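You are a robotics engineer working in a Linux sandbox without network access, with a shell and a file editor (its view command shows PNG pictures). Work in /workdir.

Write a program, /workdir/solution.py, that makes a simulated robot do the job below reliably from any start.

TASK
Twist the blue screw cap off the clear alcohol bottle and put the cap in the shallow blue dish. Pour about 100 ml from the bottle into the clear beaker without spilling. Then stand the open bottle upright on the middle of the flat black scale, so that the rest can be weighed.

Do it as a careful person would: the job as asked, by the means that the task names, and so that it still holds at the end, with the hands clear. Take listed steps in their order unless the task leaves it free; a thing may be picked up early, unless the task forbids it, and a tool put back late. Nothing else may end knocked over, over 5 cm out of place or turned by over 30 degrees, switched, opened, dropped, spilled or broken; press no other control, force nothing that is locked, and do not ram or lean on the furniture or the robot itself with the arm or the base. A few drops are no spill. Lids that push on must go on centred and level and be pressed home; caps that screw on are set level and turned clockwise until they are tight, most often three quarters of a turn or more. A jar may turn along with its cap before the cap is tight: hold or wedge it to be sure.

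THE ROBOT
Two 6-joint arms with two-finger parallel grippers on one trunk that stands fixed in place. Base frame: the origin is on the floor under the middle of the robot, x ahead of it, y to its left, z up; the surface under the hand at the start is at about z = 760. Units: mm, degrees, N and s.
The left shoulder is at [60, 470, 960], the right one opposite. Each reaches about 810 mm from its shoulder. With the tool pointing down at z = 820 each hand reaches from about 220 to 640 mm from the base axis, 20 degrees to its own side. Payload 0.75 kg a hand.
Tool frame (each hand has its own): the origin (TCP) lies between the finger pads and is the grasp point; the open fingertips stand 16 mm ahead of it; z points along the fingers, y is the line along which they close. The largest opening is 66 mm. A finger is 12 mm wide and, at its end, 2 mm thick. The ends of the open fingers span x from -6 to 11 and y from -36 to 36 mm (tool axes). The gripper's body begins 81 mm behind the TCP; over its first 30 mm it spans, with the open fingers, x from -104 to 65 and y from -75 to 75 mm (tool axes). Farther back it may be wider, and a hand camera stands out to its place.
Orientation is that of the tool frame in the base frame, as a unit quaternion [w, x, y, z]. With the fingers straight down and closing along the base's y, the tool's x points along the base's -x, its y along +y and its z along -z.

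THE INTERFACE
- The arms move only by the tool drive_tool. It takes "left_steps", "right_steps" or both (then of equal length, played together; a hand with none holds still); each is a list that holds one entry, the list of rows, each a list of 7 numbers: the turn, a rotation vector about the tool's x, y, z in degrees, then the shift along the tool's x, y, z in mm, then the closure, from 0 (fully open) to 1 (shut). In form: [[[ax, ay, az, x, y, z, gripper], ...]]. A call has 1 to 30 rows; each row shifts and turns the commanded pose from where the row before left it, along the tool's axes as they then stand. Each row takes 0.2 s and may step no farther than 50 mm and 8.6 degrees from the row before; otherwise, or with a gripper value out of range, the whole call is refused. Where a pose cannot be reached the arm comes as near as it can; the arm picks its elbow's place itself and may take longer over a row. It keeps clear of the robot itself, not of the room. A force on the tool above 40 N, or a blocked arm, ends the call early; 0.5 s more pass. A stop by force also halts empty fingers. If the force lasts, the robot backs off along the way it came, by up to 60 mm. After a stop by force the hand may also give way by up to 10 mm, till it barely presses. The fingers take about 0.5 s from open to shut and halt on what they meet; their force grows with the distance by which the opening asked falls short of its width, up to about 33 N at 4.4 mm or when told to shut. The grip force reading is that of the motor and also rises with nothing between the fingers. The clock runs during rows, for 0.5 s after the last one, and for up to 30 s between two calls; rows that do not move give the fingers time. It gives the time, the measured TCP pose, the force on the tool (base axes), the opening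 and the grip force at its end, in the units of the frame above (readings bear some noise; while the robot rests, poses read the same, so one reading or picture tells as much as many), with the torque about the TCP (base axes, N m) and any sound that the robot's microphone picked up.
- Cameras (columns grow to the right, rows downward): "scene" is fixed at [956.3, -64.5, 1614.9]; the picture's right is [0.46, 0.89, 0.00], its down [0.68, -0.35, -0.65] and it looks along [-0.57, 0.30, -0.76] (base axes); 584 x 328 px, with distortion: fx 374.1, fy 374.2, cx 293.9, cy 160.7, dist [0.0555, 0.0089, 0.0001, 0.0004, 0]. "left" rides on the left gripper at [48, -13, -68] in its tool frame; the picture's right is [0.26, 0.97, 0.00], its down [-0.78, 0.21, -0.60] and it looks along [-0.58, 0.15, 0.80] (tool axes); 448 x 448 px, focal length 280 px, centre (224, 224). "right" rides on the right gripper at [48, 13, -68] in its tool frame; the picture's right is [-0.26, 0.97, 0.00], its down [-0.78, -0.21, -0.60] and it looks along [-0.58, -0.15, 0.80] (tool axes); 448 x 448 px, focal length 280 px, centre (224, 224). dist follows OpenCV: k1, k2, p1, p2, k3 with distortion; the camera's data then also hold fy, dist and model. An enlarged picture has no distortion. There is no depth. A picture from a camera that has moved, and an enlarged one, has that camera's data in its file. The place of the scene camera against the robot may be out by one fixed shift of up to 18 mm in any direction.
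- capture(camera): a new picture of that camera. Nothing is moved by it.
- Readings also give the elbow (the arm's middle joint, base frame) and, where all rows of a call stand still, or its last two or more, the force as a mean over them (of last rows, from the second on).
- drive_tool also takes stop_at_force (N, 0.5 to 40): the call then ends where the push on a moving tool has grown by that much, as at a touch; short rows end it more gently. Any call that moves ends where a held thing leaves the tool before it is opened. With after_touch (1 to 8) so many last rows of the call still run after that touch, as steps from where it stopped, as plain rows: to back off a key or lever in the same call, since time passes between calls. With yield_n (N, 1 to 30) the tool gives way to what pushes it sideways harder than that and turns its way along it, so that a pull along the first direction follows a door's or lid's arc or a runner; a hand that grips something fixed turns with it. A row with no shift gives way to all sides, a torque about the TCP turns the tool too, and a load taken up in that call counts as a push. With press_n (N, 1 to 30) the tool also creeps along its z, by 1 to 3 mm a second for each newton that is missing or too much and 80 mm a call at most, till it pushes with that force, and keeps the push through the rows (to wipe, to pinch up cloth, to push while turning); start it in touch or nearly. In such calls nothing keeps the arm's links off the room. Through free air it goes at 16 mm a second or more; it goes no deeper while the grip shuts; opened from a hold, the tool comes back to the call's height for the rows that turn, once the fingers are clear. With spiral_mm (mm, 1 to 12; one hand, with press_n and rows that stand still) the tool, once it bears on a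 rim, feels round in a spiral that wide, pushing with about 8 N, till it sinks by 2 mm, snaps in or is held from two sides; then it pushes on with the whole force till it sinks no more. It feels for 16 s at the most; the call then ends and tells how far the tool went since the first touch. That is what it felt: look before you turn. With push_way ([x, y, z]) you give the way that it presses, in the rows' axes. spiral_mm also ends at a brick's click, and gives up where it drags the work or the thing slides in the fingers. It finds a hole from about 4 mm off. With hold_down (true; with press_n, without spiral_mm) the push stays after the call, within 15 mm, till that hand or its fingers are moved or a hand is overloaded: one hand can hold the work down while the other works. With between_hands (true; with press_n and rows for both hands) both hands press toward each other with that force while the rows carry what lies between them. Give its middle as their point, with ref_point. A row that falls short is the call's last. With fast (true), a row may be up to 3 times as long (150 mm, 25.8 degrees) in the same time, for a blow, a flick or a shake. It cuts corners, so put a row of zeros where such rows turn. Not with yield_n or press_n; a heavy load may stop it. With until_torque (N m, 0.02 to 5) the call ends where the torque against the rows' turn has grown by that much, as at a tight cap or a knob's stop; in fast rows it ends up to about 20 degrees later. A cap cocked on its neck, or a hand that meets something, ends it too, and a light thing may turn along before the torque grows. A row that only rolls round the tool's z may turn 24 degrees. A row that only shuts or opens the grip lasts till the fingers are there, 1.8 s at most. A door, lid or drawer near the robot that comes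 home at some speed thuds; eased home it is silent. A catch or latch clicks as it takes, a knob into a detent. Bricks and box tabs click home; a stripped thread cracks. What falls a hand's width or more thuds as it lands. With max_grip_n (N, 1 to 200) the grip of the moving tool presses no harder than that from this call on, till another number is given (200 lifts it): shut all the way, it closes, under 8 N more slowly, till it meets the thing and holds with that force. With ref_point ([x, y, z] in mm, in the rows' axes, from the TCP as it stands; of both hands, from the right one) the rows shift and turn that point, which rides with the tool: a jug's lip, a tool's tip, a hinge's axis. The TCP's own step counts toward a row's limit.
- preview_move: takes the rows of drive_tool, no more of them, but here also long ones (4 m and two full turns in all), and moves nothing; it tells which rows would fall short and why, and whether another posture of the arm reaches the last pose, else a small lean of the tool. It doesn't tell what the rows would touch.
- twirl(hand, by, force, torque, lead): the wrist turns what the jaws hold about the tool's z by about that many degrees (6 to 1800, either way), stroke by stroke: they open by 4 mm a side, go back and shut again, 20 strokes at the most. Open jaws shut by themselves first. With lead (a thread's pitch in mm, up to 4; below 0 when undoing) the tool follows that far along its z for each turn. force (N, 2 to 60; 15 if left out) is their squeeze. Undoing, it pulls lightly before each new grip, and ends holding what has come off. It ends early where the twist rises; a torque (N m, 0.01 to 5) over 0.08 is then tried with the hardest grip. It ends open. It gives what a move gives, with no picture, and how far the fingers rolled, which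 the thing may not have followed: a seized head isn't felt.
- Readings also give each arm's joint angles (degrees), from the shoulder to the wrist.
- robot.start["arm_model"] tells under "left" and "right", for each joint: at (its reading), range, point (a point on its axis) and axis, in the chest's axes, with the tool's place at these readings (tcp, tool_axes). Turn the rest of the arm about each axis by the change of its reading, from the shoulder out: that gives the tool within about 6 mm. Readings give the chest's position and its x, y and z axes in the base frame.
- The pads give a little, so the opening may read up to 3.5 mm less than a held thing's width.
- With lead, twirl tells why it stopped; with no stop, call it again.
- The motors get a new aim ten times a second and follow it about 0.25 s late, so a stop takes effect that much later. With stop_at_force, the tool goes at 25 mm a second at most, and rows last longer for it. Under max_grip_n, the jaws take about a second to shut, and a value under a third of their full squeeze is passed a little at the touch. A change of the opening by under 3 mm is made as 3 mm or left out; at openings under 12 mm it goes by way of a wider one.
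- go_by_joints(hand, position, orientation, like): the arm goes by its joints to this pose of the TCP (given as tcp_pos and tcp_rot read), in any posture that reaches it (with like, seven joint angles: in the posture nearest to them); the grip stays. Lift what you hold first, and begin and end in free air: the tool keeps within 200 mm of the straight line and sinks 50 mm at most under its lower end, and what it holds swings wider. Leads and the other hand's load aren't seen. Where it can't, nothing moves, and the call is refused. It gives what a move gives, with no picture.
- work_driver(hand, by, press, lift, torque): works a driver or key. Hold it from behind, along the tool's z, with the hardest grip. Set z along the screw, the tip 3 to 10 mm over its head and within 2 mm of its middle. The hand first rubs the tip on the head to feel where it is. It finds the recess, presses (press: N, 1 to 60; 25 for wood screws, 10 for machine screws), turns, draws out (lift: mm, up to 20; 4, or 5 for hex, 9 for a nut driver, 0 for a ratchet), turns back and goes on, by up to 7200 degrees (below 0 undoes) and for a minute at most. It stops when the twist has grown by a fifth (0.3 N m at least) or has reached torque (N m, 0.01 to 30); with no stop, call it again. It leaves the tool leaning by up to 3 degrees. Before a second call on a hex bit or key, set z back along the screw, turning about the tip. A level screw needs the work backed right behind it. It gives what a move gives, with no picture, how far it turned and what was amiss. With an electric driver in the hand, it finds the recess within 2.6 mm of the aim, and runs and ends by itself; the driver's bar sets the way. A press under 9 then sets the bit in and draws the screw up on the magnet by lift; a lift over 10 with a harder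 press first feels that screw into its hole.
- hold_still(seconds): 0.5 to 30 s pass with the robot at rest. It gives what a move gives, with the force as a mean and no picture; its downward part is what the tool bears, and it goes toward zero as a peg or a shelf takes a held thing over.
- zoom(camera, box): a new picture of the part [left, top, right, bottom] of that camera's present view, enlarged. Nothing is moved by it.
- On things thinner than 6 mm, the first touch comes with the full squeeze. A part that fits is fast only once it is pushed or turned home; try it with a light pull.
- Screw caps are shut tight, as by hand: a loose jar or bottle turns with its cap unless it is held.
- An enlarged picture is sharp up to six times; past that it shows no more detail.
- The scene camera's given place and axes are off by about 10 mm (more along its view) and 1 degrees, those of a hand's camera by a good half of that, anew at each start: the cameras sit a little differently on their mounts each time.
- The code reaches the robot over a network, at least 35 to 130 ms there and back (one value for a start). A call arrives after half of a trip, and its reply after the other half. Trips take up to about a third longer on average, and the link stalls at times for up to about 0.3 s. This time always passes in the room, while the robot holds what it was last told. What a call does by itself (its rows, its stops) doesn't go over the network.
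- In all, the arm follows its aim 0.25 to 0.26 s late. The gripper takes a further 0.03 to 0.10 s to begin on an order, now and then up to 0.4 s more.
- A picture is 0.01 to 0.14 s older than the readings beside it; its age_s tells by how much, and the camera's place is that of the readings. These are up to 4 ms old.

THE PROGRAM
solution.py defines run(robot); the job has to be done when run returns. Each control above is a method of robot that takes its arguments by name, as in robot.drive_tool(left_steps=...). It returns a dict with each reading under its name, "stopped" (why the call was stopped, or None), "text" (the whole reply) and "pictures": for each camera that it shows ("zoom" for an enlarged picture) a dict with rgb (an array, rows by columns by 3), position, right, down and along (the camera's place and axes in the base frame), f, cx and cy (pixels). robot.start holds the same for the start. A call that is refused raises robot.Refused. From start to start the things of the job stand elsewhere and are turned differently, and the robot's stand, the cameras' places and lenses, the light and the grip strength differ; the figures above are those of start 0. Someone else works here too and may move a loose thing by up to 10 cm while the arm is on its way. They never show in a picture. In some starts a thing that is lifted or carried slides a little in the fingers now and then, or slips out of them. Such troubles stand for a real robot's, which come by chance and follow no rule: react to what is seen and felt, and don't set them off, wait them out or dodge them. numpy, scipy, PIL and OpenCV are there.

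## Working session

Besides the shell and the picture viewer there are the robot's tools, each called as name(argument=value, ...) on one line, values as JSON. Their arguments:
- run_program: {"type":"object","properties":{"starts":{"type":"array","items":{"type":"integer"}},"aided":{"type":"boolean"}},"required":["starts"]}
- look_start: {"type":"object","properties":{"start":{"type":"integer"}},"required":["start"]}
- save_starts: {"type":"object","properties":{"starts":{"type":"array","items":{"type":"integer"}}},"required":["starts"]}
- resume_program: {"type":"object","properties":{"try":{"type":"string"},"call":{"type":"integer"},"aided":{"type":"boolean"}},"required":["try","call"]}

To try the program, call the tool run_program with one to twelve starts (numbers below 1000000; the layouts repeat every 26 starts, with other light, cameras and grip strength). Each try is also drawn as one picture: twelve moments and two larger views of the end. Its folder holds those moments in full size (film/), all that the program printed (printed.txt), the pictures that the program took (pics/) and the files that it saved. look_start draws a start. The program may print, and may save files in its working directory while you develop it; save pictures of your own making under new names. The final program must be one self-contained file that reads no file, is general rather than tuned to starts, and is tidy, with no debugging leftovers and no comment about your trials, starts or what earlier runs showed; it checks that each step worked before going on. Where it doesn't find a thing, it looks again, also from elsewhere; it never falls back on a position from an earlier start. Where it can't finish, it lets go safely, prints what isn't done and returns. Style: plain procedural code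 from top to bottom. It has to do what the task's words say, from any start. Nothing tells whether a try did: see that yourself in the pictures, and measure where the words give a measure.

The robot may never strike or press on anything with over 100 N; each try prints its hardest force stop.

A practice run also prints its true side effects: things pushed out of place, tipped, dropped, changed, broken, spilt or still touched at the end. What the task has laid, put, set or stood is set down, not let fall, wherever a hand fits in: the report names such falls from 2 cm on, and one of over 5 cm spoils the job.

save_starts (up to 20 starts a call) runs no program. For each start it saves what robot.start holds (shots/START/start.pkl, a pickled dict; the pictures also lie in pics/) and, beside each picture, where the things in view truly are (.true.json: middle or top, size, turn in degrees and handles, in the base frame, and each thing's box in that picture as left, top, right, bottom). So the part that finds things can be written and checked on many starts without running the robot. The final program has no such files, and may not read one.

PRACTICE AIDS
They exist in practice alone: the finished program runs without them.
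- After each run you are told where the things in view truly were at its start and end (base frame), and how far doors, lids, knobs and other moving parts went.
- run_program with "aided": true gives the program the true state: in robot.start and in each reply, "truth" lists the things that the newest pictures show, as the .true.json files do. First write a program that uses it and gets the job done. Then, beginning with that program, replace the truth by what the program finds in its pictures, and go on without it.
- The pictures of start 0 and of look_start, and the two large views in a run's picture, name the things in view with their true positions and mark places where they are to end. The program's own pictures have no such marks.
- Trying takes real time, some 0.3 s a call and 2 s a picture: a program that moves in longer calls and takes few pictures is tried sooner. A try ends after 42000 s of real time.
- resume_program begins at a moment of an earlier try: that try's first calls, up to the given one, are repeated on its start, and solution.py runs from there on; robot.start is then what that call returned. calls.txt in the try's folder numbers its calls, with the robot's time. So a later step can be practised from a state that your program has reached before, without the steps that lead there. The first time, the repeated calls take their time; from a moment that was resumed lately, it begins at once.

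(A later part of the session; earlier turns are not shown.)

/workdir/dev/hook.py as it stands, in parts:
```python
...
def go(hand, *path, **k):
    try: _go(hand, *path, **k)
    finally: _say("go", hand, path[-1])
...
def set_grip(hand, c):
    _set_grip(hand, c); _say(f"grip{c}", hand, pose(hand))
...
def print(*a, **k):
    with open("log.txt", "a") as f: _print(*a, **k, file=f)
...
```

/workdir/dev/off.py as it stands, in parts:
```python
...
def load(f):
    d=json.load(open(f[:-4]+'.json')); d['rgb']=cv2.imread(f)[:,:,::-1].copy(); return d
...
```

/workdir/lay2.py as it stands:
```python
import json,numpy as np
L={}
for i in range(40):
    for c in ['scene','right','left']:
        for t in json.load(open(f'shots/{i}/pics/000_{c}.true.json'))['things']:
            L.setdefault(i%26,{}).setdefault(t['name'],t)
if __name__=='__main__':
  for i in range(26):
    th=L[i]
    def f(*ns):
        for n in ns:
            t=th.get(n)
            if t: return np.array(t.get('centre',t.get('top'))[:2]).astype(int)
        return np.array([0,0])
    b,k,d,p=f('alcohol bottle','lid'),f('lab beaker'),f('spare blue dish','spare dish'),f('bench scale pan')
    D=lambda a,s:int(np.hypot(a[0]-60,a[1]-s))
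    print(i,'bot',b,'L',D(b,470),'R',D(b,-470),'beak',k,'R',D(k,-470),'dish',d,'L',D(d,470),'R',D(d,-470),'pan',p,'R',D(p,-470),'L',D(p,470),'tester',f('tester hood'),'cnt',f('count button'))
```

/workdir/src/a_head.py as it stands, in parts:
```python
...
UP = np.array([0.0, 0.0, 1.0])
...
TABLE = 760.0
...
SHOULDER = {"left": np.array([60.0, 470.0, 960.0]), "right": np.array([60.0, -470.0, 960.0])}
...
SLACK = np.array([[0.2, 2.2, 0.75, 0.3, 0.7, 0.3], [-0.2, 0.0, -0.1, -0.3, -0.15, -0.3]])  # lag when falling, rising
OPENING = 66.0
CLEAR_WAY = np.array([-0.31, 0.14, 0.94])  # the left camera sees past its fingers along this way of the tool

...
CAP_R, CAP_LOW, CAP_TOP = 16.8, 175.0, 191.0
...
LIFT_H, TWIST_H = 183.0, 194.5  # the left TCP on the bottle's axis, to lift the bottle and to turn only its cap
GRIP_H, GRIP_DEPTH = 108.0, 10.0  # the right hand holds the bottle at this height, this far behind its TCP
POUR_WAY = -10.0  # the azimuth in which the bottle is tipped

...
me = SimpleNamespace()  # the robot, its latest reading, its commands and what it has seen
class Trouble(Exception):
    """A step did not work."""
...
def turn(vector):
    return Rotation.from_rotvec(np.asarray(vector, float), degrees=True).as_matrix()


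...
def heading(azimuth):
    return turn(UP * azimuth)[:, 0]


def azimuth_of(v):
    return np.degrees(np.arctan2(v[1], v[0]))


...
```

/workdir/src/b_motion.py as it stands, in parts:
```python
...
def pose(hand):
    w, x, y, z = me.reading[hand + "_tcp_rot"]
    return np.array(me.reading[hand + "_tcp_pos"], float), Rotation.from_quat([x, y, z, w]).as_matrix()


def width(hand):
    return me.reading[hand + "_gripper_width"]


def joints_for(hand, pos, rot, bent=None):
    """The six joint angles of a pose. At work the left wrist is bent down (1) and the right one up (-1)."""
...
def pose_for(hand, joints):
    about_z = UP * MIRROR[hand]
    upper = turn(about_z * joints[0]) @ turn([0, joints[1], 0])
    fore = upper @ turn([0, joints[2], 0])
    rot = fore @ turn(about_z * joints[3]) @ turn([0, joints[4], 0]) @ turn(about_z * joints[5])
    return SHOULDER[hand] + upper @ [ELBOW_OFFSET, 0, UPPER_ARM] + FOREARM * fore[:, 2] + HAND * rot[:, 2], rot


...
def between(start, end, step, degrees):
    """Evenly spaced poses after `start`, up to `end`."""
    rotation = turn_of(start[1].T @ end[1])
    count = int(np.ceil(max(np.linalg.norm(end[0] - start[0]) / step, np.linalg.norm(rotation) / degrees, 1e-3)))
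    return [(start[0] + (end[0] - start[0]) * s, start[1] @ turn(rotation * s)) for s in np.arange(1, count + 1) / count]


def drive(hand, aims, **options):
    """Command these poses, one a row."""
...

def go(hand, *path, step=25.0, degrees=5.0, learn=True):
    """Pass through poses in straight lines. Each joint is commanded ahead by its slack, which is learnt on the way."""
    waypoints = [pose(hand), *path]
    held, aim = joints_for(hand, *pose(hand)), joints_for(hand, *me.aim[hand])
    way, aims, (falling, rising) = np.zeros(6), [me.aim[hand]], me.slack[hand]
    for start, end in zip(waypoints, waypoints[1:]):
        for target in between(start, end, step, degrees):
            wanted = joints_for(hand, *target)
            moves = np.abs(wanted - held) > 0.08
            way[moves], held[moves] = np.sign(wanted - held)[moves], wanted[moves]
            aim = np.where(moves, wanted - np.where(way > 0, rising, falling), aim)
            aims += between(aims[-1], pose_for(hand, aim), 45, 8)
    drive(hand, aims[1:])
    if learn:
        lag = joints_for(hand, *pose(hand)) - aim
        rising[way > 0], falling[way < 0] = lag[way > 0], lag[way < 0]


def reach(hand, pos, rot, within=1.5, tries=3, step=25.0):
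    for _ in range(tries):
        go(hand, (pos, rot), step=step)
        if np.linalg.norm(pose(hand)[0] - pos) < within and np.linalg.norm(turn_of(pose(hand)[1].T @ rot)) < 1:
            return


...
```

```bash
cd /workdir && cat src/e_steps.py dev/hook.py dev/f3.py; cat mk2.sh; python3 lay2.py
```

```text
# ---------------------------------------------------------------- taking the bottle

def on_axis(thing, height):
    return thing.pos + height * thing.rot[:, 2]


def aligned(thing, rot):
    """An orientation that is meant for an upright thing, leaned as the thing is seen to lean."""
    return swing(UP, thing.rot[:, 2]) @ rot


def grip_cap(bottle, rot, height):
    """Steer the left hand down onto the cap and shut it, with the TCP `height` above the bottle's foot."""
    for standoff, wide in ((50, 22), (22, 10), (0, 6)):
        reach("left", on_axis(bottle, height) - standoff * rot[:, 2], rot, within=1 + standoff / 10)
        bottle = look(picture("left"), cap_outline, bottle, wide)
    reach("left", on_axis(bottle, height), rot, within=1)
    set_grip("left", 1)
    if abs(width("left") - 2 * CAP_R) > 5:
        raise Trouble("the left hand missed the cap")
    return bottle


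def lift_bottle():
    """The left hand lifts the bottle by its cap to where both hands reach it well."""
    bottle = find("bottle")
    azimuth = azimuth_of(bottle.pos - SHOULDER["left"])
    above = on_axis(bottle, CAP_TOP) + UP * 60
    pitch = next((p for p in range(90, 45, -5) if reachable("left", above, pointing(azimuth, p), 20)), 45)
    bottle = grip_cap(bottle, aligned(bottle, pointing(azimuth, pitch)), LIFT_H)
    pos, rot = pose("left")
    meeting = next(p for p in np.linspace(pos, [350, 110, pos[2]], 20)
                   if gap(p, SHOULDER["left"]) < 480 and gap(p, SHOULDER["right"]) < 715) + UP * 45
    reach("left", pos + UP * 45, rot, within=5, step=12)
    rot = turn(UP * (azimuth_of(meeting - SHOULDER["left"]) - azimuth)) @ rot
    reach("left", meeting, rot, within=5, step=15)
    if abs(width("left") - 2 * CAP_R) > 5:
        raise Trouble("the bottle slipped from the left hand")
    return Sighting(pose("left")[0] - UP * LIFT_H, LEVEL, 1)


def grip_body(bottle):
    """The body is wider than the jaws: they pass round the shoulder, slide down and hold it behind their tips."""
    azimuth = azimuth_of(bottle.pos - SHOULDER["right"])
    jump("right", on_axis(bottle, 165) - 190 * heading(azimuth), pointing(azimuth, 15))
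    for height, ahead, pitch, wide, lean in ((130, -120, 15, 45, 4), (145, -65, 10, 15, 3),
                                             (152, -15, 4, 10, 0.5), (150, GRIP_DEPTH, 4, 8, 0.5)):
        rot = aligned(bottle, pointing(azimuth, pitch))
        reach("right", on_axis(bottle, height) + ahead * rot[:, 2], rot, within=1 + abs(ahead) / 15)
        bottle = look(picture("right"), bottle_outline, bottle, wide, lean, enough=0.35)
    reach("right", on_axis(bottle, 145) + GRIP_DEPTH * rot[:, 2], rot, within=1)
    reach("right", on_axis(bottle, GRIP_H) + GRIP_DEPTH * rot[:, 2], rot, within=3, tries=2, step=6)
    set_grip("right", 1)
    if width("right") < 55:
        raise Trouble("the right hand missed the bottle")
    me.held = pose("right")[1].T @ aligned(bottle, turn(UP * azimuth))
    me.shift = held_point() - (pose("left")[0] - UP * (LIFT_H - GRIP_H))
    set_grip("left", 0)


def held_point():
    pos, rot = pose("right")
    return pos - GRIP_DEPTH * rot[:, 2]


def held_bottle():
    """Where the left camera is to expect the bottle in the right hand."""
    rot = pose("right")[1] @ me.held
    return Sighting(held_point() - me.shift - GRIP_H * rot[:, 2], rot, 1)


def see_held_bottle(outline, wide):
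    """Measure the held bottle with the left camera, which takes up both arms' errors and any sliding in the jaws."""
    before = held_bottle()
    bottle = look(picture("left", on_axis(before, 115), 90 + wide), outline, before, wide, 3, enough=0.35)
    me.held = pose("right")[1].T @ swing(before.rot[:, 2], bottle.rot[:, 2]) @ before.rot
    me.shift = held_point() - on_axis(bottle, GRIP_H)
    return held_bottle()


def holding(foot, axes):
    """The right tool's pose that brings the bottle to this pose."""
    rot = axes @ me.held.T
    return foot + GRIP_H * axes[:, 2] + me.shift + GRIP_DEPTH * rot[:, 2], rot


def upright_at(foot, ground=LEVEL):
    return holding(foot, swing(UP, ground[:, 2]) @ turn(UP * azimuth_of(foot - SHOULDER["right"])))


def pan_of(scale):
    return scale.pos + scale.rot @ [PAN_SHIFT, 0, SCALE_H]


# ---------------------------------------------------------------- the cap

def unscrew():
    pos, rot = pose("left")
    azimuth = azimuth_of(pos - SHOULDER["left"])
    go("left", (pos - 50 * rot[:, 2], rot), viewpoint(on_axis(held_bottle(), 150), azimuth, 58, 210))
    bottle = see_held_bottle(bottle_outline, 25)
    grip_cap(bottle, aligned(bottle, pointing(azimuth, 90)), TWIST_H)
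    for _ in range(3):
        for back, on in ((160, -320), (320, -160)):
            set_grip("left", 0.25)
            roll("left", back)
            set_grip("left", 1)
            roll("left", on)
        pos, rot = pose("left")
        apart = pos[2] - held_point()[2]
        go("left", (pos - 20 * rot[:, 2], rot), step=5, learn=False)
        if abs(width("left") - 2 * CAP_R) > 5:
            raise Trouble("the left hand lost the cap")
        if pose("left")[0][2] - held_point()[2] > apart + 9:
            return reach("left", pos - 45 * rot[:, 2], rot, within=6)
        go("left", (pos, rot), step=5, learn=False)
    raise Trouble("the cap does not come loose")


def wait_over_scale():
    reach("right", *upright_at(pan_of(me.seen["scale"]) + UP * 40), within=6, step=15)


def over_dish(dish):
    """Where the left tool lets go of the cap: just over the floor, on the near side, as steeply as it reaches."""
    azimuth = azimuth_of(dish.pos - SHOULDER["left"])
    for pitch, inset in [(p, 0) for p in range(70, 30, -5)] + [(35, i) for i in range(5, 40, 5)]:
        rot = aligned(dish, pointing(azimuth, pitch))
        lowest = (TWIST_H - CAP_LOW) * np.sin(np.radians(pitch)) + CAP_R * np.cos(np.radians(pitch))
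        pos = on_axis(dish, DISH_FLOOR + lowest + 2 + inset / 4) - 15 * heading(0) - inset * heading(azimuth)
        if reachable("left", pos, rot):
            return pos, rot
    raise Trouble("the dish is out of the left hand's reach")


def place_cap():
    dish = find("dish")
    for standoff, wide in ((150, 25), (70, 12), (25, 8)):
        pos, rot = over_dish(dish)
        reach("left", pos - standoff * rot[:, 2], rot, within=standoff / 8)
        dish = look(picture("left"), dish_outline, dish, wide, 2)
    pos, rot = over_dish(dish)
    reach("left", pos, rot, within=2.5, tries=2, step=8)
    set_grip("left", 0.25)
    go("left", (pos - 60 * rot[:, 2] + UP * 10, rot), (pos - 180 * rot[:, 2] + UP * 90, rot))
    set_grip("left", 0)


# ---------------------------------------------------------------- pouring

def tilted(beaker, tilt, back=0.0):
    """The right tool's pose for the bottle tilted over the beaker, its lip as low as its foot and the rim allow."""
    ground = swing(UP, beaker.rot[:, 2]) @ turn(UP * POUR_WAY)
    axes = ground @ turn([0, tilt, 0])
    lip_over_foot = MOUTH_H * np.cos(np.radians(tilt)) + (BODY_R - MOUTH_R) * np.sin(np.radians(tilt))
    lip = beaker.pos + ground @ [-14 - back, 0, max(BEAKER_H + 22, lip_over_foot + 36) + 0.35 * back]
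    return holding(lip - axes @ [MOUTH_R, 0, MOUTH_H], axes @ turn(UP * 55))


def watch(beaker):
    """Put the left camera where it sees the beaker and the pouring bottle from the side."""
    target = on_axis(beaker, BEAKER_H) - 50 * heading(POUR_WAY)
    for more in range(12):
        pos, rot = viewpoint(target, -72 + 2 * more, 27, 235 + 9 * more)
        if reachable("left", pos, rot):
            return go("left", (pos, rot))
    raise Trouble("the left hand can't get near enough to watch the beaker")


def begin_pour():
    beaker = find("beaker")
    watch(beaker)
    beaker = look(picture("left", on_axis(beaker, 55), 80), rim_outline, beaker, 20, 2, enough=0.45)
    go("right", tilted(beaker, 22, 100), tilted(beaker, 45, 55), step=15, degrees=4)
    see_held_bottle(open_outline, 40)
    for tilt in (45, 50):
        go("right", tilted(beaker, tilt), step=10, degrees=3)
        see_held_bottle(open_outline, 12)
    return beaker


def end_pour(beaker):
    go("right", tilted(beaker, 45), tilted(beaker, 40, 45), tilted(beaker, 20, 95), step=15, degrees=4)
    wait_over_scale()


# ---------------------------------------------------------------- the scale

def stand_on_scale():
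    pos, rot = pose("left")
    go("left", (pos + UP * 90, rot))
    scale = find("scale")
    for height, wide in ((40, 30), (15, 12), (6, 8)):
        see_held_bottle(open_outline, wide)
        reach("right", *upright_at(pan_of(scale) + height * scale.rot[:, 2], scale.rot), within=2, tries=2, step=12)
    see_held_bottle(open_outline, 8)
    for depth in range(0, 25, 4):
        pos, rot = upright_at(pan_of(scale) - depth * scale.rot[:, 2], scale.rot)
        go("right", (pos, rot), step=4, learn=False)
        if pose("right")[0][2] > pos[2] + 6:
            break
    set_grip("right", 0)
    pos, rot = pose("right")
    up = scale.rot[:, 2]
    go("right", (pos + 60 * up, rot), step=8, learn=False)
    go("right", (pos + 65 * up - 90 * rot[:, 2], rot), (pos + 170 * up - 130 * rot[:, 2], rot))


# dev hooks
import pickle, inspect
np.set_printoptions(precision=1, suppress=True, linewidth=200)
DEV = SimpleNamespace(n=0, truth={}, verbose=True)
def _ri(v): return np.round(np.asarray(v)).astype(int)
class _Robot:
    def __init__(s, r): s.r = r; s.start = r.start; s.Refused = r.Refused; s.calls = 0
    def __getattr__(s, k):
        def f(**kw):
            s.calls += 1
            r = getattr(s.r, k)(**kw)
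            if r.get("pictures"):
                for t in r.get("truth") or []: DEV.truth[t["name"]] = t
            elif r.get("truth"):
                for t in r["truth"]: DEV.truth[t["name"]] = t
            extra = [l for l in r["text"].split("\n") if not l.startswith(("left_", "right_", "time", "chest")) and "joints allow" not in l]
            if extra and not r.get("pictures"): print("   TEXT", extra, r["stopped"])
            return r
        return f
def tru():
    return " ".join(f"{n[:4]}{_ri(t['centre'])}/{t['tilt']}" for n in ("alcohol bottle", "lid") for t in [DEV.truth.get(n)] if t)
def _who(): return next((f.function for f in inspect.stack()[2:] if f.function not in ("reach", "look", "spot", "<genexpr>", "hints")), "")
_locate, _go, _jump, _set_grip = locate, go, jump, set_grip
def overlay(pic, items):
    im = pic["rgb"].copy(); m = pic["free"] < 0.5; im[m] = im[m] // 2 + np.array([40, 0, 40], np.uint8)
    for o, f in items:
        for u, v in strokes_in_picture(pic, o, f.pos, f.rot)[1]:
            if abs(u) < 2000 and abs(v) < 2000: cv2.circle(im, (int(u + .5), int(v + .5)), 1, (0, 255, 0) if f.match > .55 else (255, 0, 0), -1)
    return im
def locate(pic, outline, pos, *a, **k):
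    f = _locate(pic, outline, pos, *a, **k)
    if pic["grey"].shape[1] == 448 or f.match > .5:
        DEV.n += 1; cv2.imwrite(f"fit_{DEV.n:02d}_{outline.__name__[:-8]}.jpg", overlay(pic, [(outline, f)])[:, :, ::-1])
        print(f"#{me.robot.calls} see {DEV.n} {_who()} {outline.__name__[:-8]} m={f.match:.2f} pos={_ri(f.pos)} d={f.pos - pos} lean={f.rot[:2, 2] * 57.3}")
    return f
def _say(tag, hand, target):
    p, R = pose(hand); r = me.reading
    print(f"#{me.robot.calls} {tag} {_who()} t={r['time']:.0f} {hand[0]} {_ri(p)} miss={_ri(p - target[0])} {np.linalg.norm(turn_of(R @ target[1].T)):.1f} F={_ri(r[hand + '_force'])} w={width(hand):.1f} {tru()}")
def go(hand, *path, **k):
    try: _go(hand, *path, **k)
    finally: _say("go", hand, path[-1])
def jump(hand, pos, rot, **k):
    try: _jump(hand, pos, rot, **k)
    finally: _say("jump", hand, (pos, rot))
def set_grip(hand, c):
    _set_grip(hand, c); _say(f"grip{c}", hand, pose(hand))
def begin(robot):
    me.robot, me.reading = _Robot(robot), robot.start
    me.aim = {h: pose(h) for h in SHOULDER}; me.closure = dict.fromkeys(SHOULDER, 0.0)
    me.slack = {h: SLACK.copy() for h in SHOULDER}; me.mount, me.mount_error, me.seen = {}, {}, {}
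def dump(tag, **extra):
    pickle.dump((me.robot.calls, {k: (v if k != "seen" else {n: tuple(s) for n, s in v.items()}) for k, v in vars(me).items() if k != "robot"}, {k: tuple(v) for k, v in extra.items()}), open(f"state_{tag}.pkl", "wb"))
    print("STATE", tag, me.robot.calls)

import sys as _sys
_print = print
def print(*a, **k):
    with open("log.txt", "a") as f: _print(*a, **k, file=f)
def restore(robot, blob):
    import base64
    n, st, extra = pickle.loads(base64.b64decode(blob))
    me.robot = _Robot(robot); me.robot.calls = n
    for k, v in st.items(): setattr(me, k, v)
    me.seen = {k: Sighting(*v) for k, v in me.seen.items()}; me.reading = robot.start
    return {k: Sighting(*v) for k, v in extra.items()}
def run(robot):
    begin(robot)
    try:
        calibrate("right"); calibrate("left")
        for n in ("scale", "beaker", "dish"): find(n)
        grip_body(lift_bottle()); dump("held")
        unscrew(); wait_over_scale(); dump("open")
        place_cap(); dump("cap")
        beaker = begin_pour(); dump("pour", beaker=beaker)
        data = []
        def shot(tilt):
            pic = picture("left", on_axis(beaker, 50), 70); data.append((tilt, me.reading["time"], {k: pic[k] for k in ("rgb", "position", "right", "down", "along", "f", "cx", "cy")}))
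        shot(50)
        for tilt in (55, 60, 63, 66, 69, 72, 74, 76, 78, 80, 82):
            go("right", tilted(beaker, tilt), step=5, degrees=1.5); shot(tilt)
            if tilt in (60, 69, 76): see_held_bottle(open_outline, 8)
            me.reading = me.robot.hold_still(seconds=0.5); shot(tilt)
        go("right", tilted(beaker, 55), step=15, degrees=6); shot(55)
        me.reading = me.robot.hold_still(seconds=1.5); shot(55)
        pickle.dump((beaker._asdict(), data), open("pour.pkl", "wb"))
        end_pour(beaker); dump("poured")
        stand_on_scale()
        picture("left", me.seen["scale"].pos + [-85, 0, 18], 60)
        picture("scene", me.seen["scale"].pos + [50, 0, 50], 200)
    except Trouble as t: print("TROUBLE", t)
cat src/*.py "$@" > solution.py
0 bot [525 174] L 551 R 794 beak [ 549 -118] R 602 dish [569  20] L 679 R 706 pan [392 -70] R 519 L 633 tester [536 340] cnt [253 148]
1 bot [362 189] L 412 R 724 beak [ 533 -118] R 589 dish [553  20] L 667 R 695 pan [376 -70] R 509 L 625 tester [536 340] cnt [253 148]
2 bot [530 127] L 581 R 759 beak [ 551 -168] R 576 dish [571 -30] L 714 R 674 pan [ 394 -120] R 483 L 677 tester [536 290] cnt [253  98]
3 bot [476  35] L 601 R 654 beak [ 586 -167] R 607 dish [611 -30] L 744 R 705 pan [ 434 -120] R 512 L 698 tester [586 290] cnt [303  98]
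4 bot [392 100] L 497 R 659 beak [574 -58] R 658 dish [583  93] L 644 R 768 pan [370 -70] R 506 L 622 tester [586 340] cnt [303 148]
5 bot [475 120] L 542 R 721 beak [584 -68] R 660 dish [604  70] L 675 R 766 pan [427 -20] R 580 L 612 tester [586 390] cnt [303 198]
6 bot [474 195] L 497 R 783 beak [555 -84] R 627 dish [561  55] L 650 R 725 pan [360 -20] R 540 L 574 tester [586 390] cnt [303 198]
7 bot [409 237] L 419 R 788 beak [585 -68] R 661 dish [605  70] L 676 R 767 pan [428 -20] R 581 L 612 tester [586 390] cnt [303 198]
8 bot [509 212] L 517 R 816 beak [599 -18] R 703 dish [619 120] L 659 R 812 pan [442  30] R 629 L 582 tester [536 440] cnt [253 248]
9 bot [535 191] L 550 R 813 beak [ 584 -118] R 631 dish [604  20] L 706 R 732 pan [427 -70] R 542 L 652 tester [536 340] cnt [253 148]
10 bot [348 111] L 460 R 648 beak [ 531 -111] R 592 dish [553  20] L 667 R 695 pan [376 -70] R 509 L 625 tester [536 340] cnt [253 148]
11 bot [355 129] L 450 R 667 beak [ 571 -118] R 620 dish [591  20] L 696 R 722 pan [414 -70] R 534 L 645 tester [536 340] cnt [253 148]
12 bot [405  62] L 534 R 634 beak [ 576 -218] R 574 dish [596 -80] L 767 R 662 pan [ 419 -170] R 467 L 733 tester [536 240] cnt [253  48]
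13 bot [493  85] L 579 R 703 beak [ 581 -183] R 594 dish [561 -49] L 721 R 654 pan [ 353 -120] R 456 L 658 tester [586 290] cnt [303  98]
14 bot [322 240] L 348 R 756 beak [527 -71] R 614 dish [520 103] L 588 R 734 pan [343  13] R 559 L 537 tester [536 390] cnt [253 198]
15 bot [318 120] L 434 R 643 beak [ 532 -132] R 580 dish [543  20] L 660 R 688 pan [366 -70] R 503 L 620 tester [536 340] cnt [253 148]
16 bot [352 199] L 398 R 729 beak [ 552 -118] R 604 dish [572  20] L 681 R 708 pan [395 -70] R 521 L 635 tester [536 340] cnt [253 148]
17 bot [335 106] L 456 R 638 beak [ 529 -118] R 586 dish [514 113] L 577 R 738 pan [372 -70] R 507 L 623 tester [536 340] cnt [253 148]
18 bot [366 131] L 456 R 674 beak [568 -54] R 656 dish [575  88] L 641 R 759 pan [363 -20] R 542 L 576 tester [586 390] cnt [303 198]
19 bot [402  31] L 556 R 606 beak [ 596 -218] R 592 dish [616 -80] L 782 R 679 pan [ 439 -170] R 483 L 743 tester [536 240] cnt [253  48]
20 bot [332  96] L 462 R 627 beak [512 -98] R 585 dish [522  48] L 625 R 694 pan [310 -70] R 471 L 595 tester [0 0] cnt [253 148]
21 bot [387 130] L 471 R 683 beak [538 -68] R 624 dish [558  70] L 638 R 734 pan [381 -20] R 552 L 585 tester [536 390] cnt [253 198]
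22 bot [386 121] L 477 R 674 beak [ 548 -118] R 601 dish [568  20] L 678 R 705 pan [391 -70] R 519 L 633 tester [536 340] cnt [253 148]
23 bot [403 154] L 466 R 712 beak [ 504 -140] R 553 dish [535  70] L 620 R 719 pan [319 -70] R 476 L 598 tester [536 340] cnt [253 148]
24 bot [379 171] L 437 R 715 beak [ 548 -128] R 595 dish [564  49] L 656 R 723 pan [362 -70] R 501 L 618 tester [586 340] cnt [303 148]
25 bot [371 143] L 451 R 687 beak [581 -68] R 658 dish [601  70] L 672 R 764 pan [424 -20] R 578 L 610 tester [536 390] cnt [253 198]
```

```bash
cd /workdir && cat dev/f4.py blob.py; ls runs; ls runs/024*; cat runs/024*/log.txt | tail -45; cat runs/027*/log.txt
```

```text
def run(robot):
    restore(robot, BLOB)
    h = "right"
    def say(): print(me.reading["time"], pose(h)[0], joints_for(h, *pose(h)) - joints_for(h, *me.aim[h]), me.reading["right_force"], me.reading["right_torque"], width(h), tru())
    say()
    drive("left", between(me.aim["left"], (me.aim["left"][0] + [-40, 100, 120], me.aim["left"][1]), 45, 5)); say()
    for d in [(0, 0, 8)] * 6 + [(-10, -18, 0)] * 4 + [(0, 0, 8)] * 2:
        try: drive(h, [(me.aim[h][0] + d, me.aim[h][1])])
        except Trouble: break
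        say()
import sys,base64,pickle
n,st,extra=pickle.load(open(sys.argv[1],'rb')); st['reading']=None
print('BLOB =',repr(base64.b64encode(pickle.dumps((n,st,extra)))))
print('resume at call',n,file=sys.stderr)
003_start9
004_start2
004_start5
005_start21
006_start10
007_start10
008_start10
009_start10
010_start10
011_start11
012_start11
013_start10
014_start10
015_start10
016_start10
017_start10
018_start10
019_start52
019_start54
019_start56
019_start58
019_start60
019_start64
019_start65
019_start66
019_start69
019_start71
019_start72
019_start75
020_start64
021_start1
021_start12
021_start16
021_start2
021_start20
021_start25
021_start29
021_start3
021_start5
021_start9
022_start14
022_start9
023_start9
024_start9
025_start9
026_start9
027_start9
calls.txt
film
film.png
fit_01_finger.jpg
fit_02_finger.jpg
fit_03_scale.jpg
fit_04_scale.jpg
fit_05_scale.jpg
fit_06_rim.jpg
fit_07_rim.jpg
fit_08_rim.jpg
fit_09_rim.jpg
fit_10_rim.jpg
fit_11_dish.jpg
fit_12_dish.jpg
fit_13_bottle.jpg
fit_14_bottle.jpg
fit_15_cap.jpg
fit_16_cap.jpg
fit_17_cap.jpg
fit_18_bottle.jpg
fit_19_bottle.jpg
fit_20_bottle.jpg
fit_21_bottle.jpg
fit_22_bottle.jpg
fit_23_cap.jpg
fit_24_cap.jpg
fit_25_cap.jpg
log.txt
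pics
printed.txt
solution.py
state_held.pkl
#77 go go t=41 l [536 190 944] miss=[-1  1 -3] 0.4 F=[-4  2  2] w=66.0 alco[535 191 854]/1 lid[535 190 944]/1
#78 grip1 set_grip t=42 l [536 190 942] miss=[0 0 0] 0.0 F=[-12   6   1] w=31.2 alco[535 191 854]/0 lid[535 190 944]/1
#79 go go t=43 l [536 190 982] miss=[ 0  0 -5] 0.4 F=[ -4   2 -12] w=31.2 alco[535 190 894]/1 lid[536 190 984]/1
#80 go go t=44 l [536 191 986] miss=[ 1  1 -2] 0.4 F=[  1  -1 -12] w=31.2 alco[536 192 898]/1 lid[536 190 987]/1
#81 go go t=47 l [398 130 987] miss=[ 0 -1  0] 0.4 F=[ 15 -16  -2] w=31.2 alco[398 132 898]/1 lid[399 131 988]/1
#82 jump jump t=49 r [305 -38 963] miss=[ 0 -3 -5] 1.1 F=[-3 -7  5] w=66.0 alco[398 133 898]/1 lid[398 131 988]/1
#83 go go t=50 r [341  29 961] miss=[-1  0 -4] 0.6 F=[ -5 -12   3] w=66.0 alco[398 133 899]/1 lid[398 131 988]/1
#84 see 18 grip_body bottle m=0.45 pos=[407 125 794] d=[ 8.7 -5.5 -9.9] lean=[-2.1  2.4]
#85 go go t=52 r [372  76 952] miss=[1 0 1] 0.3 F=[ -7 -11   5] w=66.0 alco[398 133 899]/1 lid[398 131 988]/1
#86 see 19 grip_body bottle m=0.64 pos=[407 128 795] d=[-0.6  3.3  1.6] lean=[-1.5  1.8]
#87 go go t=53 r [392 118 947] miss=[-3 -1 -2] 0.6 F=[ -8 -12   5] w=66.0 alco[398 133 899]/1 lid[397 131 989]/1
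#88 go go t=54 r [395 121 950] miss=[0 2 1] 0.5 F=[ -8 -15   4] w=66.0 alco[398 133 899]/1 lid[397 131 989]/1
#89 go go t=55 r [396 119 943] miss=[ 0 -1 -5] 0.6 F=[ 8 14 -9] w=66.0 alco[398 133 899]/1 lid[397 131 989]/1
#90 see 20 grip_body bottle m=0.70 pos=[408 129 797] d=[1.3 0.8 1.8] lean=[-1.4  1.9]
#91 go go t=56 r [409 142 945] miss=[ 0 -1 -1] 0.4 F=[ -8 -17   4] w=66.0 alco[398 133 900]/1 lid[397 131 989]/1
#92 see 21 grip_body bottle m=0.55 pos=[409 129 799] d=[ 0.6 -0.1  1.7] lean=[-1.5  1.9]
#93 go go t=57 r [407 144 943] miss=[-2  2  0] 0.3 F=[ -9 -15   6] w=66.0 alco[398 134 900]/1 lid[397 131 989]/1
#94 go go t=58 r [408 144 944] miss=[-1  2  1] 0.4 F=[-2 -3 -8] w=66.0 alco[398 134 900]/1 lid[397 131 989]/2
#95 go go t=59 r [410 142 941] miss=[ 0  0 -2] 0.2 F=[10 17 -8] w=66.0 alco[398 134 900]/1 lid[397 131 990]/2
#96 go go t=61 r [410 142 908] miss=[0 1 3] 0.5 F=[ -9 -13   7] w=66.0 alco[398 134 900]/2 lid[397 131 990]/2
#97 grip1 set_grip t=62 r [410 143 908] miss=[0 0 0] 0.0 F=[ -9 -13   4] w=60.5 alco[399 133 901]/2 lid[397 131 990]/2
#98 grip0 set_grip t=63 l [398 131 993] miss=[0 0 0] 0.0 F=[ 7 -7 -2] w=66.0 alco[401 131 891]/1 lid[401 130 981]/1
STATE held 98
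#99 go go t=65 l [ 362  177 1078] miss=[ 0  3 10] 1.7 F=[ 10 -10   7] w=66.0 alco[401 131 891]/1 lid[401 130 980]/1
#101 see 22 see_held_bottle bottle m=0.65 pos=[398 124 802] d=[-3.6  0.6  6.3] lean=[0.4 1.1]
#102 go go t=67 l [ 398  128 1049] miss=[-1 -1  2] 0.5 F=[-13  13  -9] w=66.0 alco[401 131 890]/1 lid[401 130 980]/1
#103 see 23 grip_cap cap m=0.97 pos=[399 124 800] d=[ 0.5 -0.1 -2.1] lean=[0.4 1.1]
#104 go go t=68 l [ 400  127 1010] miss=[ 0 -1 -6] 0.6 F=[ 3 -3  6] w=66.0 alco[401 131 890]/1 lid[401 130 979]/1
#105 go go t=69 l [ 400  128 1016] miss=[ 0  0 -1] 0.7 F=[ 0 -1 -7] w=66.0 alco[401 131 890]/1 lid[401 130 979]/1
#106 see 24 grip_cap cap m=0.96 pos=[399 124 799] d=[ 0.5  0.3 -1.1] lean=[0.4 1.1]
#107 go go t=70 l [400 128 995] miss=[0 0 2] 0.5 F=[ 12 -12   4] w=66.0 alco[401 131 889]/1 lid[401 130 979]/1
#108 go go t=71 l [400 128 992] miss=[ 0  0 -1] 0.3 F=[ 14 -13   4] w=66.0 alco[401 131 889]/1 lid[401 130 979]/1
#109 go go t=72 l [401 126 995] miss=[ 0 -1  2] 0.7 F=[-2  1 -7] w=66.0 alco[401 131 889]/1 lid[401 130 978]/1
#110 see 25 grip_cap cap m=0.93 pos=[399 124 798] d=[ 0.3  0.3 -1.2] lean=[0.4 1.1]
#111 go go t=73 l [401 128 993] miss=[0 0 1] 0.4 F=[ 2 -3 -4] w=66.0 alco[401 131 889]/1 lid[401 130 978]/1
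#112 grip1 set_grip t=74 l [401 128 993] miss=[0 0 0] 0.0 F=[ 11 -11   3] w=32.5 alco[401 131 888]/1 lid[400 130 978]/1
#113 grip0.25 set_grip t=75 l [401 128 993] miss=[0 0 0] 0.0 F=[ 11 -11   4] w=49.5 alco[401 131 888]/1 lid[400 130 978]/1
#115 grip1 set_grip t=79 l [401 129 992] miss=[0 0 0] 0.0 F=[ 9 -8  0] w=32.2 alco[401 131 887]/1 lid[400 129 977]/1
#117 grip0.25 set_grip t=84 l [401 129 994] miss=[0 0 0] 0.0 F=[ 4 -4 -1] w=49.2 alco[402 129 885]/1 lid[402 131 977]/1
#119 grip1 set_grip t=89 l [401 130 994] miss=[0 0 0] 0.0 F=[2 0 0] w=32.2 alco[402 130 884]/0 lid[401 130 977]/0
#121 go go t=93 l [ 401  130 1010] miss=[ 0  0 -3] 0.5 F=[ 1  0 -8] w=32.2 alco[403 129 884]/0 lid[403 128 994]/2
#122 go go t=94 l [ 401  130 1038] miss=[-1  0  0] 0.2 F=[-14  13  -7] w=32.2 alco[403 129 884]/0 lid[ 404  129 1022]/2
   TEXT ['stops so far: 1, the hardest at 40 N', 'stopped in row 4 (right hand): the force on the tool passed its limit at 40 N (the readings are from after the stop); the commanded pose is now the measured one'] stopped in row 4 (right hand): the force on the tool passed its limit at 40 N (the readings are from after the stop); the commanded pose is now the measured one
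#123 go go t=95 r [413 108 862] miss=[-25 169 -56] 11.7 F=[ -9 -17   5] w=60.5 alco[401  98 855]/2 lid[ 403  129 1023]/2
TROUBLE the right arm did not get through (stopped in row 4 (right hand): the force on the tool passed its limit at 40 N (the readings are from after the stop); the commanded pose is now the measured one)
63.4 [412.5 140.3 898.5] [ 0.1  1.1  0.7  0.2  0.3 -0.2] [-0.8, -3.3, 2.8] [-0.42, 0.2, 0.05] 60.5 
64.8 [412.4 140.2 898.1] [ 0.1  1.   0.8  0.   0.5 -0. ] [-2.2, -4.0, 1.8] [-0.41, 0.16, 0.08] 60.5 alco[401 131 891]/1 lid[401 130 980]/1
65.6 [412.3 140.3 896.6] [ 0.1  2.1  0.6  0.2 -0.3 -0.2] [1.0, 1.9, -5.1] [0.41, -0.25, 0.03] 60.5 alco[401 131 890]/0 lid[401 131 979]/0
66.5 [412.  139.8 892.9] [ 0.1  3.   0.5  0.3 -0.1 -0.2] [6.6, 12.9, -11.2] [0.38, -0.23, -0.04] 60.5 alco[401 130 886]/1 lid[401 131 976]/1
67.3 [411.6 138.9 888.8] [ 0.1  3.9  0.6  0.4  0.  -0.4] [7.8, 14.3, -16.0] [0.41, -0.25, 0.01] 60.5 alco[401 129 882]/2 lid[401 132 972]/2
68.1 [411.3 138.4 885.6] [ 0.1  4.8  0.6  0.4  0.1 -0.3] [6.8, 15.1, -20.9] [0.44, -0.22, -0.09] 60.5 alco[400 129 879]/3 lid[402 133 969]/3
68.9 [411.3 137.9 883.3] [ 0.   5.6  0.7 -0.1  0.   0. ] [13.4, 22.5, -25.2] [0.49, -0.18, -0.07] 60.5 alco[400 128 877]/3 lid[402 133 967]/3
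   TEXT ['stops so far: 1, the hardest at 40 N', 'stopped in row 1 (right hand): the force on the tool passed its limit at 40 N (the readings are from after the stop); the commanded pose is now the measured one'] stopped in row 1 (right hand): the force on the tool passed its limit at 40 N (the readings are from after the stop); the commanded pose is now the measured one
```

```bash
cd /workdir && python3 - <<'E'
import pickle,numpy as np
np.set_printoptions(precision=2,suppress=True)
n,st,ex=pickle.load(open('runs/024_start9/state_held.pkl','rb'))
print(st['slack']); print(st['reading']['text'])
E
head -40 runs/024_start9/log.txt | cut -c1-170; cat dev/off.py
```

```text
{'left': array([[ 0.26,  3.3 ,  1.24, -0.05,  0.7 ,  0.05],
       [-0.14,  0.19, -0.23,  0.03, -0.3 , -0.14]]), 'right': array([[ 0.25,  2.88,  0.78, -0.15,  0.22,  0.01],
       [-0.03,  0.24,  0.08,  0.06, -0.15,  0.4 ]])}
time: 63.4
left_tcp_pos: [397.5, 130.9, 992.6]
left_tcp_rot: [0.074, 0.378, 0.922, -0.046]
left_force: [6.9, -6.9, -2.0]
left_mean force: [6.16, -6.16, -3.86]
left_torque: [0.24, 0.17, 0.01]
left_gripper_width: 66.0
left_finger_force: 0.0
left_joint angles: [44.4, 17.5, 0.0, 80.0, 1.8, 72.8, -0.5]
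left_elbow: [165.1, 367.0, 1228.2]
right_tcp_pos: [412.5, 140.5, 898.1]
right_tcp_rot: [0.588, -0.384, 0.633, 0.327]
right_force: [-1.8, -4.0, 2.7]
right_mean force: [-4.86, -7.41, 2.08]
right_torque: [-0.45, 0.21, 0.06]
right_gripper_width: 60.5
right_finger_force: 33.3
right_joint angles: [59.9, 50.8, 0.0, 77.4, -0.9, -32.6, -1.5]
right_elbow: [196.1, -236.0, 1103.0]
left joints allow a turn about the tool's z of: [170.0, -170.0]
chest position: [0.0, 0.1, 959.9]
chest axes: [[1.0, 0.0, -0.0001], [0.0, 1.0, 0.0], [0.0001, 0.0, 1.0]]
#1 jump jump t=2 r [ 402 -469 1122] miss=[ 2  1 -8] 1.7 F=[10  2  6] w=66.0 alco[535 191 854]/1 lid[535 190 944]/1
#2 see 1 calibrate finger m=1.00 pos=[ 400 -462 1122] d=[-2.   6.8  0.6] lean=[49.8  0.2]
#3 jump jump t=5 l [ 402  468 1123] miss=[ 2 -2 -7] 1.5 F=[10  0  6] w=66.0 alco[535 191 854]/1 lid[535 190 944]/1
#4 see 2 calibrate finger m=1.00 pos=[ 397  471 1117] d=[-5.2  3.  -5.4] lean=[49.9 -0.1]
#6 see 3 find scale m=0.65 pos=[390 -55 774] d=[ 20.  -55.3  13.8] lean=[-0.1  3.6]
#14 see 4 find scale m=0.67 pos=[392 -57 779] d=[ 21.8 142.6  19.3] lean=[-1.4  6.8]
#17 jump jump t=16 l [ 300   73 1051] miss=[ 1  3 -7] 1.0 F=[-8 13 -6] w=66.0 alco[535 191 854]/1 lid[535 190 944]/1
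#19 see 5 find scale m=0.95 pos=[404 -75 764] d=[20.5  7.4  3.9] lean=[1.7 1.6]
#21 see 6 find rim m=0.53 pos=[296  13 781] d=[-73.7  12.6  20.8] lean=[ 1.5 -8.9]
#27 see 7 find rim m=0.75 pos=[603 267 889] d=[ 33.1  67.1 129.3] lean=[-0.9 -1.8]
#29 see 8 find rim m=0.60 pos=[ 343 -334  746] d=[ -26.6 -133.9  -13.8] lean=[ 1.2 -0.7]
#31 see 9 find rim m=0.86 pos=[ 562 -132  764] d=[-7.9 67.8  3.6] lean=[0.3 3.1]
#32 jump jump t=21 l [ 443   12 1059] miss=[-1  0 -9] 1.3 F=[-18  19 -11] w=66.0 alco[535 191 854]/1 lid[535 190 944]/1
#34 see 10 find rim m=0.94 pos=[ 585 -131  760] d=[23.1  6.1  0.4] lean=[-0.5  3.2]
#38 see 11 find dish m=0.93 pos=[585  28 774] d=[14.7 28.2 14.2] lean=[0.4 0.1]
#47 jump jump t=26 l [ 461  123 1035] miss=[  3  -5 -22] 2.1 F=[ 17 -14   4] w=66.0 alco[535 191 854]/1 lid[535 190 944]/1
#49 see 12 find dish m=1.00 pos=[600  16 766] d=[16.2  3.7  5.6] lean=[1.3 1.7]
#57 see 13 find bottle m=0.92 pos=[517 200 775] d=[-52.6  -0.3  15. ] lean=[0.8 0. ]
#62 jump jump t=30 l [ 438  240 1042] miss=[  3  -2 -16] 2.4 F=[14 -8  5] w=66.0 alco[535 191 854]/1 lid[535 190 944]/1
#64 see 14 find bottle m=0.92 pos=[532 185 765] d=[17.6 -2.1  5.3] lean=[0.9 1.3]
#65 go go t=32 l [526 197 994] miss=[-2  2 -4] 0.3 F=[-18  11  -6] w=66.0 alco[535 191 854]/1 lid[535 190 944]/1
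#66 see 15 grip_cap cap m=1.00 pos=[533 184 764] d=[ 0.7 -1.3 -1.3] lean=[0.9 1.3]
#67 go go t=33 l [534 189 962] miss=[ 1 -1 -7] 0.6 F=[3 0 5] w=66.0 alco[535 191 854]/1 lid[535 190 944]/1
#68 go go t=34 l [529 192 960] miss=[-4  1 -8] 1.8 F=[ 8 -6 -3] w=66.0 alco[535 191 854]/1 lid[535 190 944]/1
#69 go go t=35 l [536 189 980] miss=[ 3 -2 11] 1.6 F=[ 1 -1 -6] w=66.0 alco[535 191 854]/1 lid[535 190 944]/1
#70 see 16 grip_cap cap m=1.00 pos=[533 184 764] d=[ 0.6 -0.  -0.3] lean=[0.9 1.3]
#71 go go t=36 l [535 191 947] miss=[-1  3  0] 0.3 F=[ 3 -2  6] w=66.0 alco[535 191 854]/1 lid[535 190 944]/1
#72 go go t=37 l [536 187 945] miss=[ 0 -1 -1] 0.3 F=[-16  10  -3] w=66.0 alco[535 191 854]/1 lid[535 190 944]/1
#73 go go t=38 l [537 186 948] miss=[ 0 -2  1] 0.5 F=[ 4 -2 -6] w=66.0 alco[535 191 854]/1 lid[535 190 944]/1
#74 see 17 grip_cap cap m=0.99 pos=[534 185 763] d=[ 0.2  1.  -0.5] lean=[0.9 1.3]
#75 go go t=39 l [538 188 948] miss=[ 1 -1  2] 0.6 F=[ 19 -13   1] w=66.0 alco[535 191 854]/1 lid[535 190 944]/1
#76 go go t=40 l [537 190 948] miss=[1 0 2] 0.2 F=[ 15 -10   1] w=66.0 alco[535 191 854]/1 lid[535 190 944]/1
#77 go go t=41 l [536 190 944] miss=[-1  1 -3] 0.4 F=[-4  2  2] w=66.0 alco[535 191 854]/1 lid[535 190 944]/1
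#78 grip1 set_grip t=42 l [536 190 942] miss=[0 0 0] 0.0 F=[-12   6   1] w=31.2 alco[535 191 854]/0 lid[535 190 944]/1
#79 go go t=43 l [536 190 982] miss=[ 0  0 -5] 0.4 F=[ -4   2 -12] w=31.2 alco[535 190 894]/1 lid[536 190 984]/1
#80 go go t=44 l [536 191 986] miss=[ 1  1 -2] 0.4 F=[  1  -1 -12] w=31.2 alco[536 192 898]/1 lid[536 190 987]/1
#81 go go t=47 l [398 130 987] miss=[ 0 -1  0] 0.4 F=[ 15 -16  -2] w=31.2 alco[398 132 898]/1 lid[399 131 988]/1
#82 jump jump t=49 r [305 -38 963] miss=[ 0 -3 -5] 1.1 F=[-3 -7  5] w=66.0 alco[398 133 898]/1 lid[398 131 988]/1
#83 go go t=50 r [341  29 961] miss=[-1  0 -4] 0.6 F=[ -5 -12   3] w=66.0 alco[398 133 899]/1 lid[398 131 988]/1
#84 see 18 grip_body bottle m=0.45 pos=[407 125 794] d=[ 8.7 -5.5 -9.9] lean=[-2.1  2.4]
import sys,glob,json,os,time; sys.path.insert(0,'/workdir')
import numpy as np,cv2
np.set_printoptions(precision=1,suppress=True,linewidth=170)
from lay2 import L
exec(''.join(open(f).read() for f in sorted(glob.glob('/workdir/src/*.py'))))
def load(f):
    d=json.load(open(f[:-4]+'.json')); d['rgb']=cv2.imread(f)[:,:,::-1].copy(); return d
def tool_of(pic,hand):
    side=MIRROR[hand]; along=unit([-0.5769,-0.1531*side,0.8024]); down=unit(np.cross(along,[-0.256*side,0.9667,0]))
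    axes=np.column_stack([np.cross(down,along),down,along])
    rot=Rotation.from_matrix(np.column_stack([pic['right'],pic['down'],pic['along']])@axes.T).as_matrix()
    return pic['position']-rot@[47.5,12.6*side,-68.1],rot
def true(start):
    th=L[start%26]; g=lambda *ns:[np.array([*th[n].get('centre',th[n].get('top'))[:2],760.]) for n in ns if n in th][0]
    return dict(bottle=g('alcohol bottle','lid'),byaw=th['lab beaker']['yaw']+180,beaker=g('lab beaker')+2*heading(th['lab beaker']['yaw']),dish=g('spare blue dish','spare dish'),scale=g('bench scale pan')-[18,0,0])
def overlay(pic,items,S=1,mask=True):
    im=pic['rgb'].copy()
    if mask: im[pic['free']<0.5]=im[pic['free']<0.5]//2+np.array([40,0,40],np.uint8)
    im=cv2.resize(im,None,fx=S,fy=S,interpolation=cv2.INTER_CUBIC)
    for o,f in items:
        for u,v in strokes_in_picture(pic,o,f.pos,f.rot)[1]: cv2.circle(im,(int((u+.5)*S),int((v+.5)*S)),0 if S<1.5 else 1,(0,255,0) if f.match>.6 else (255,0,0),-1)
    return im
def sheet(ims,cols,out='/tmp/m.png',scale=1):
    H=max(i.shape[0] for i in ims);W=max(i.shape[1] for i in ims)
    ims=[cv2.copyMakeBorder(i,0,H-i.shape[0],0,W-i.shape[1],0) for i in ims]
    ims=ims+[ims[0]*0]*(-len(ims)%cols)
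    m=np.vstack([np.hstack(ims[i:i+cols]) for i in range(0,len(ims),cols)])
    cv2.imwrite(out,cv2.resize(m,None,fx=scale,fy=scale,interpolation=cv2.INTER_AREA)[:,:,::-1])
def label(im,t): cv2.putText(im,t,(4,16),0,0.5,(255,255,0),1); return im
```

```bash
cd /workdir && python3 - <<'E'
import re
p='src/b_motion.py'; s=open(p).read()
old=s[s.index('def go('):s.index('def reach(')]
new='''def go(hand, *path, step=25.0, degrees=5.0, learn=True):
    """Pass through poses in straight lines.

    Each joint is commanded ahead by its slack, which is learnt on the way. At the end the command returns
    to the middle of the slack, where the arm neither creeps nor sags under a new load.
    """
    waypoints = [pose(hand), *path]
    held, aim = joints_for(hand, *pose(hand)), joints_for(hand, *me.aim[hand])
    way, aims, (falling, rising) = np.zeros(6), [me.aim[hand]], me.slack[hand]
    for start, end in zip(waypoints, waypoints[1:]):
        for target in between(start, end, step, degrees):
            wanted = joints_for(hand, *target)
            moves = np.abs(wanted - held) > 0.08
            way[moves], held[moves] = np.sign(wanted - held)[moves], wanted[moves]
            aim = np.where(moves, wanted - np.where(way > 0, rising, falling), aim)
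            aims += between(aims[-1], pose_for(hand, aim), 45, 8)
    eased = between(aims[-1], pose_for(hand, held - (falling + rising) / 2), 45, 8)
    drive(hand, aims[1:] + 2 * aims[-1:] + eased)
    if learn:
        lag = joints_for(hand, *pose(hand)) - aim
        rising[way > 0], falling[way < 0] = lag[way > 0], lag[way < 0]


'''
s=s.replace(old,new); open(p,'w').write(s)
p='src/a_head.py'; s=open(p).read()
s=s.replace("OPENING = 66.0\n","LOAD_LAG = np.array([0, 0.7, 0.35, 0, 0.2, 0])  # what the bottle's weight adds to it\nOPENING = 66.0\n")
s=s.replace("POUR_WAY = -10.0","MEETING = np.array([305.0, 55.0, TABLE + 78])  # the bottle's foot while both hands work on it\nPOUR_WAY = -10.0")
open(p,'w').write(s)
p='src/e_steps.py'; s=open(p).read()
old=s[s.index("    pos, rot = pose(\"left\")\n    meeting"):s.index("    if abs(width(\"left\") - 2 * CAP_R) > 5:\n        raise Trouble(\"the bottle slipped")]
new='''    pos, rot = pose("left")
    me.slack["left"] += LOAD_LAG
    meeting = MEETING + UP * (LIFT_H + bottle.pos[2] - TABLE)
    reach("left", pos + UP * 30, rot, within=5, step=12)
    rot_there = turn(UP * (azimuth_of(meeting - SHOULDER["left"]) - azimuth)) @ rot
    go("left", (np.r_[pos[:2] - 15 * heading(azimuth)[:2], meeting[2]], rot), (meeting, rot_there), step=15)
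'''
s=s.replace(old,new)
s=s.replace('''    set_grip("left", 0)


def held_point''','''    set_grip("left", 0)
    me.slack["left"] -= LOAD_LAG
    me.slack["right"] += LOAD_LAG


def held_point''')
open(p,'w').write(s)
E
sh mk2.sh dev/hook.py dev/f3.py && python3 -c "import ast;ast.parse(open('/workdir/solution.py').read())"
```

```text
(no output)
```

run_program(starts=[9], aided=true)

```text
start 9: the program ran to its end; ended at 132 s after 159 calls; force stops 0; side effects: bottle is still touched; bottle/cap is still touched; picture: runs/028_start9/film.png
truly, at the start (base frame, mm): alcohol bottle middle [535.0, 191.0, 854.0], turned -16.0 degrees; spare dish top [604.0, 20.0, 764.0], turned -90.0 degrees; lab beaker middle [584.0, -118.0, 807.0], turned -90.0 degrees; bench scale pan top [427.0, -70.0, 778.0], turned -90.0 degrees; lid middle [535.0, 190.0, 944.0], turned -16.0 degrees; count button middle [253.0, 148.0, 810.0], slid to -0.0 (shut 0.0, open 6.0); zero button middle [253.0, 108.0, 808.0], slid to -0.0 (shut 0.0, open 4.0); test button middle [430.0, 285.0, 828.0], slid to -0.0 (shut 0.0, open 4.0); bench scale tare button middle [323.0, -125.0, 779.0], slid to -0.0 (shut 0.0, open 2.0); bench scale middle [409.0, -70.0, 769.0], turned -90.0 degrees; tester hood middle [536.0, 340.0, 862.0], turned to -0.0 degrees (shut 0.0, open 100.0); tester power switch middle [430.0, 400.0, 825.0], turned to 0.0 degrees (shut 0.0, open 24.0); lens cleaning brush middle [500.0, -225.0, 776.0], turned 2.0 degrees; alcohol pump middle [704.0, 80.0, 918.0], slid to -0.0 (shut 0.0, open 13.0); greased lens barrel middle [442.0, -420.0, 872.0], turned -136.0 degrees; spare blue dish middle [604.0, 20.0, 772.0], turned -90.0 degrees
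truly, at the end (base frame, mm): alcohol bottle middle [430.0, -71.0, 914.0], turned -62.0 degrees; spare dish top [604.0, 20.0, 764.0], turned -90.0 degrees; lab beaker middle [584.0, -118.0, 807.0], turned -90.0 degrees; bench scale pan top [427.0, -70.0, 778.0], turned -90.0 degrees; lid middle [421.0, 0.0, 1027.0], turned 78.0 degrees; bench scale middle [409.0, -70.0, 769.0], turned -90.0 degrees; bench scale tare button middle [323.0, -125.0, 779.0], slid to -0.0 (shut 0.0, open 2.0); lens cleaning brush middle [500.0, -225.0, 776.0], turned 2.0 degrees; spare blue dish middle [604.0, 20.0, 772.0], turned -90.0 degrees; grease pump middle [701.0, -80.0, 938.0], slid to -0.0 (shut 0.0, open 13.0); zero button middle [253.0, 108.0, 808.0], slid to -0.0 (shut 0.0, open 4.0); count button middle [253.0, 148.0, 810.0], slid to -0.0 (shut 0.0, open 6.0); alcohol pump middle [704.0, 80.0, 918.0], slid to -0.0 (shut 0.0, open 13.0); sample lens barrel middle [585.0, -300.0, 790.0], turned -90.0 degrees; grease dispenser middle [730.0, -80.0, 833.0], turned -90.0 degrees; alcohol dispenser middle [730.0, 80.0, 823.0], turned -90.0 degrees
truly, parts that move: count button slides from 0 (shut) to 6 (open) mm: -0 at the start, -0 to -0 on the way, -0 at the end; zero button slides from 0 (shut) to 4 (open) mm: -0 at the start, -0 to -0 on the way, -0 at the end; test button slides from 0 (shut) to 4 (open) mm: -0 at the start, -0 to -0 on the way, -0 at the end; bench scale tare button slides from 0 (shut) to 2 (open) mm: -0 at the start, -0 to -0 on the way, -0 at the end; tester hood turns from 0 (shut) to 100 (open) degrees: -0 at the start, -0 to -0 on the way, -0 at the end; tester power switch turns from 0 (shut) to 24 (open) degrees: 0 at the start, 0 to 0 on the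 way, 0 at the end; alcohol pump slides from 0 (shut) to 13 (open) mm: -0 at the start, -0 to -0 on the way, -0 at the end; grease pump slides from 0 (shut) to 13 (open) mm: -0 at the start, -0 to -0 on the way, -0 at the end
```

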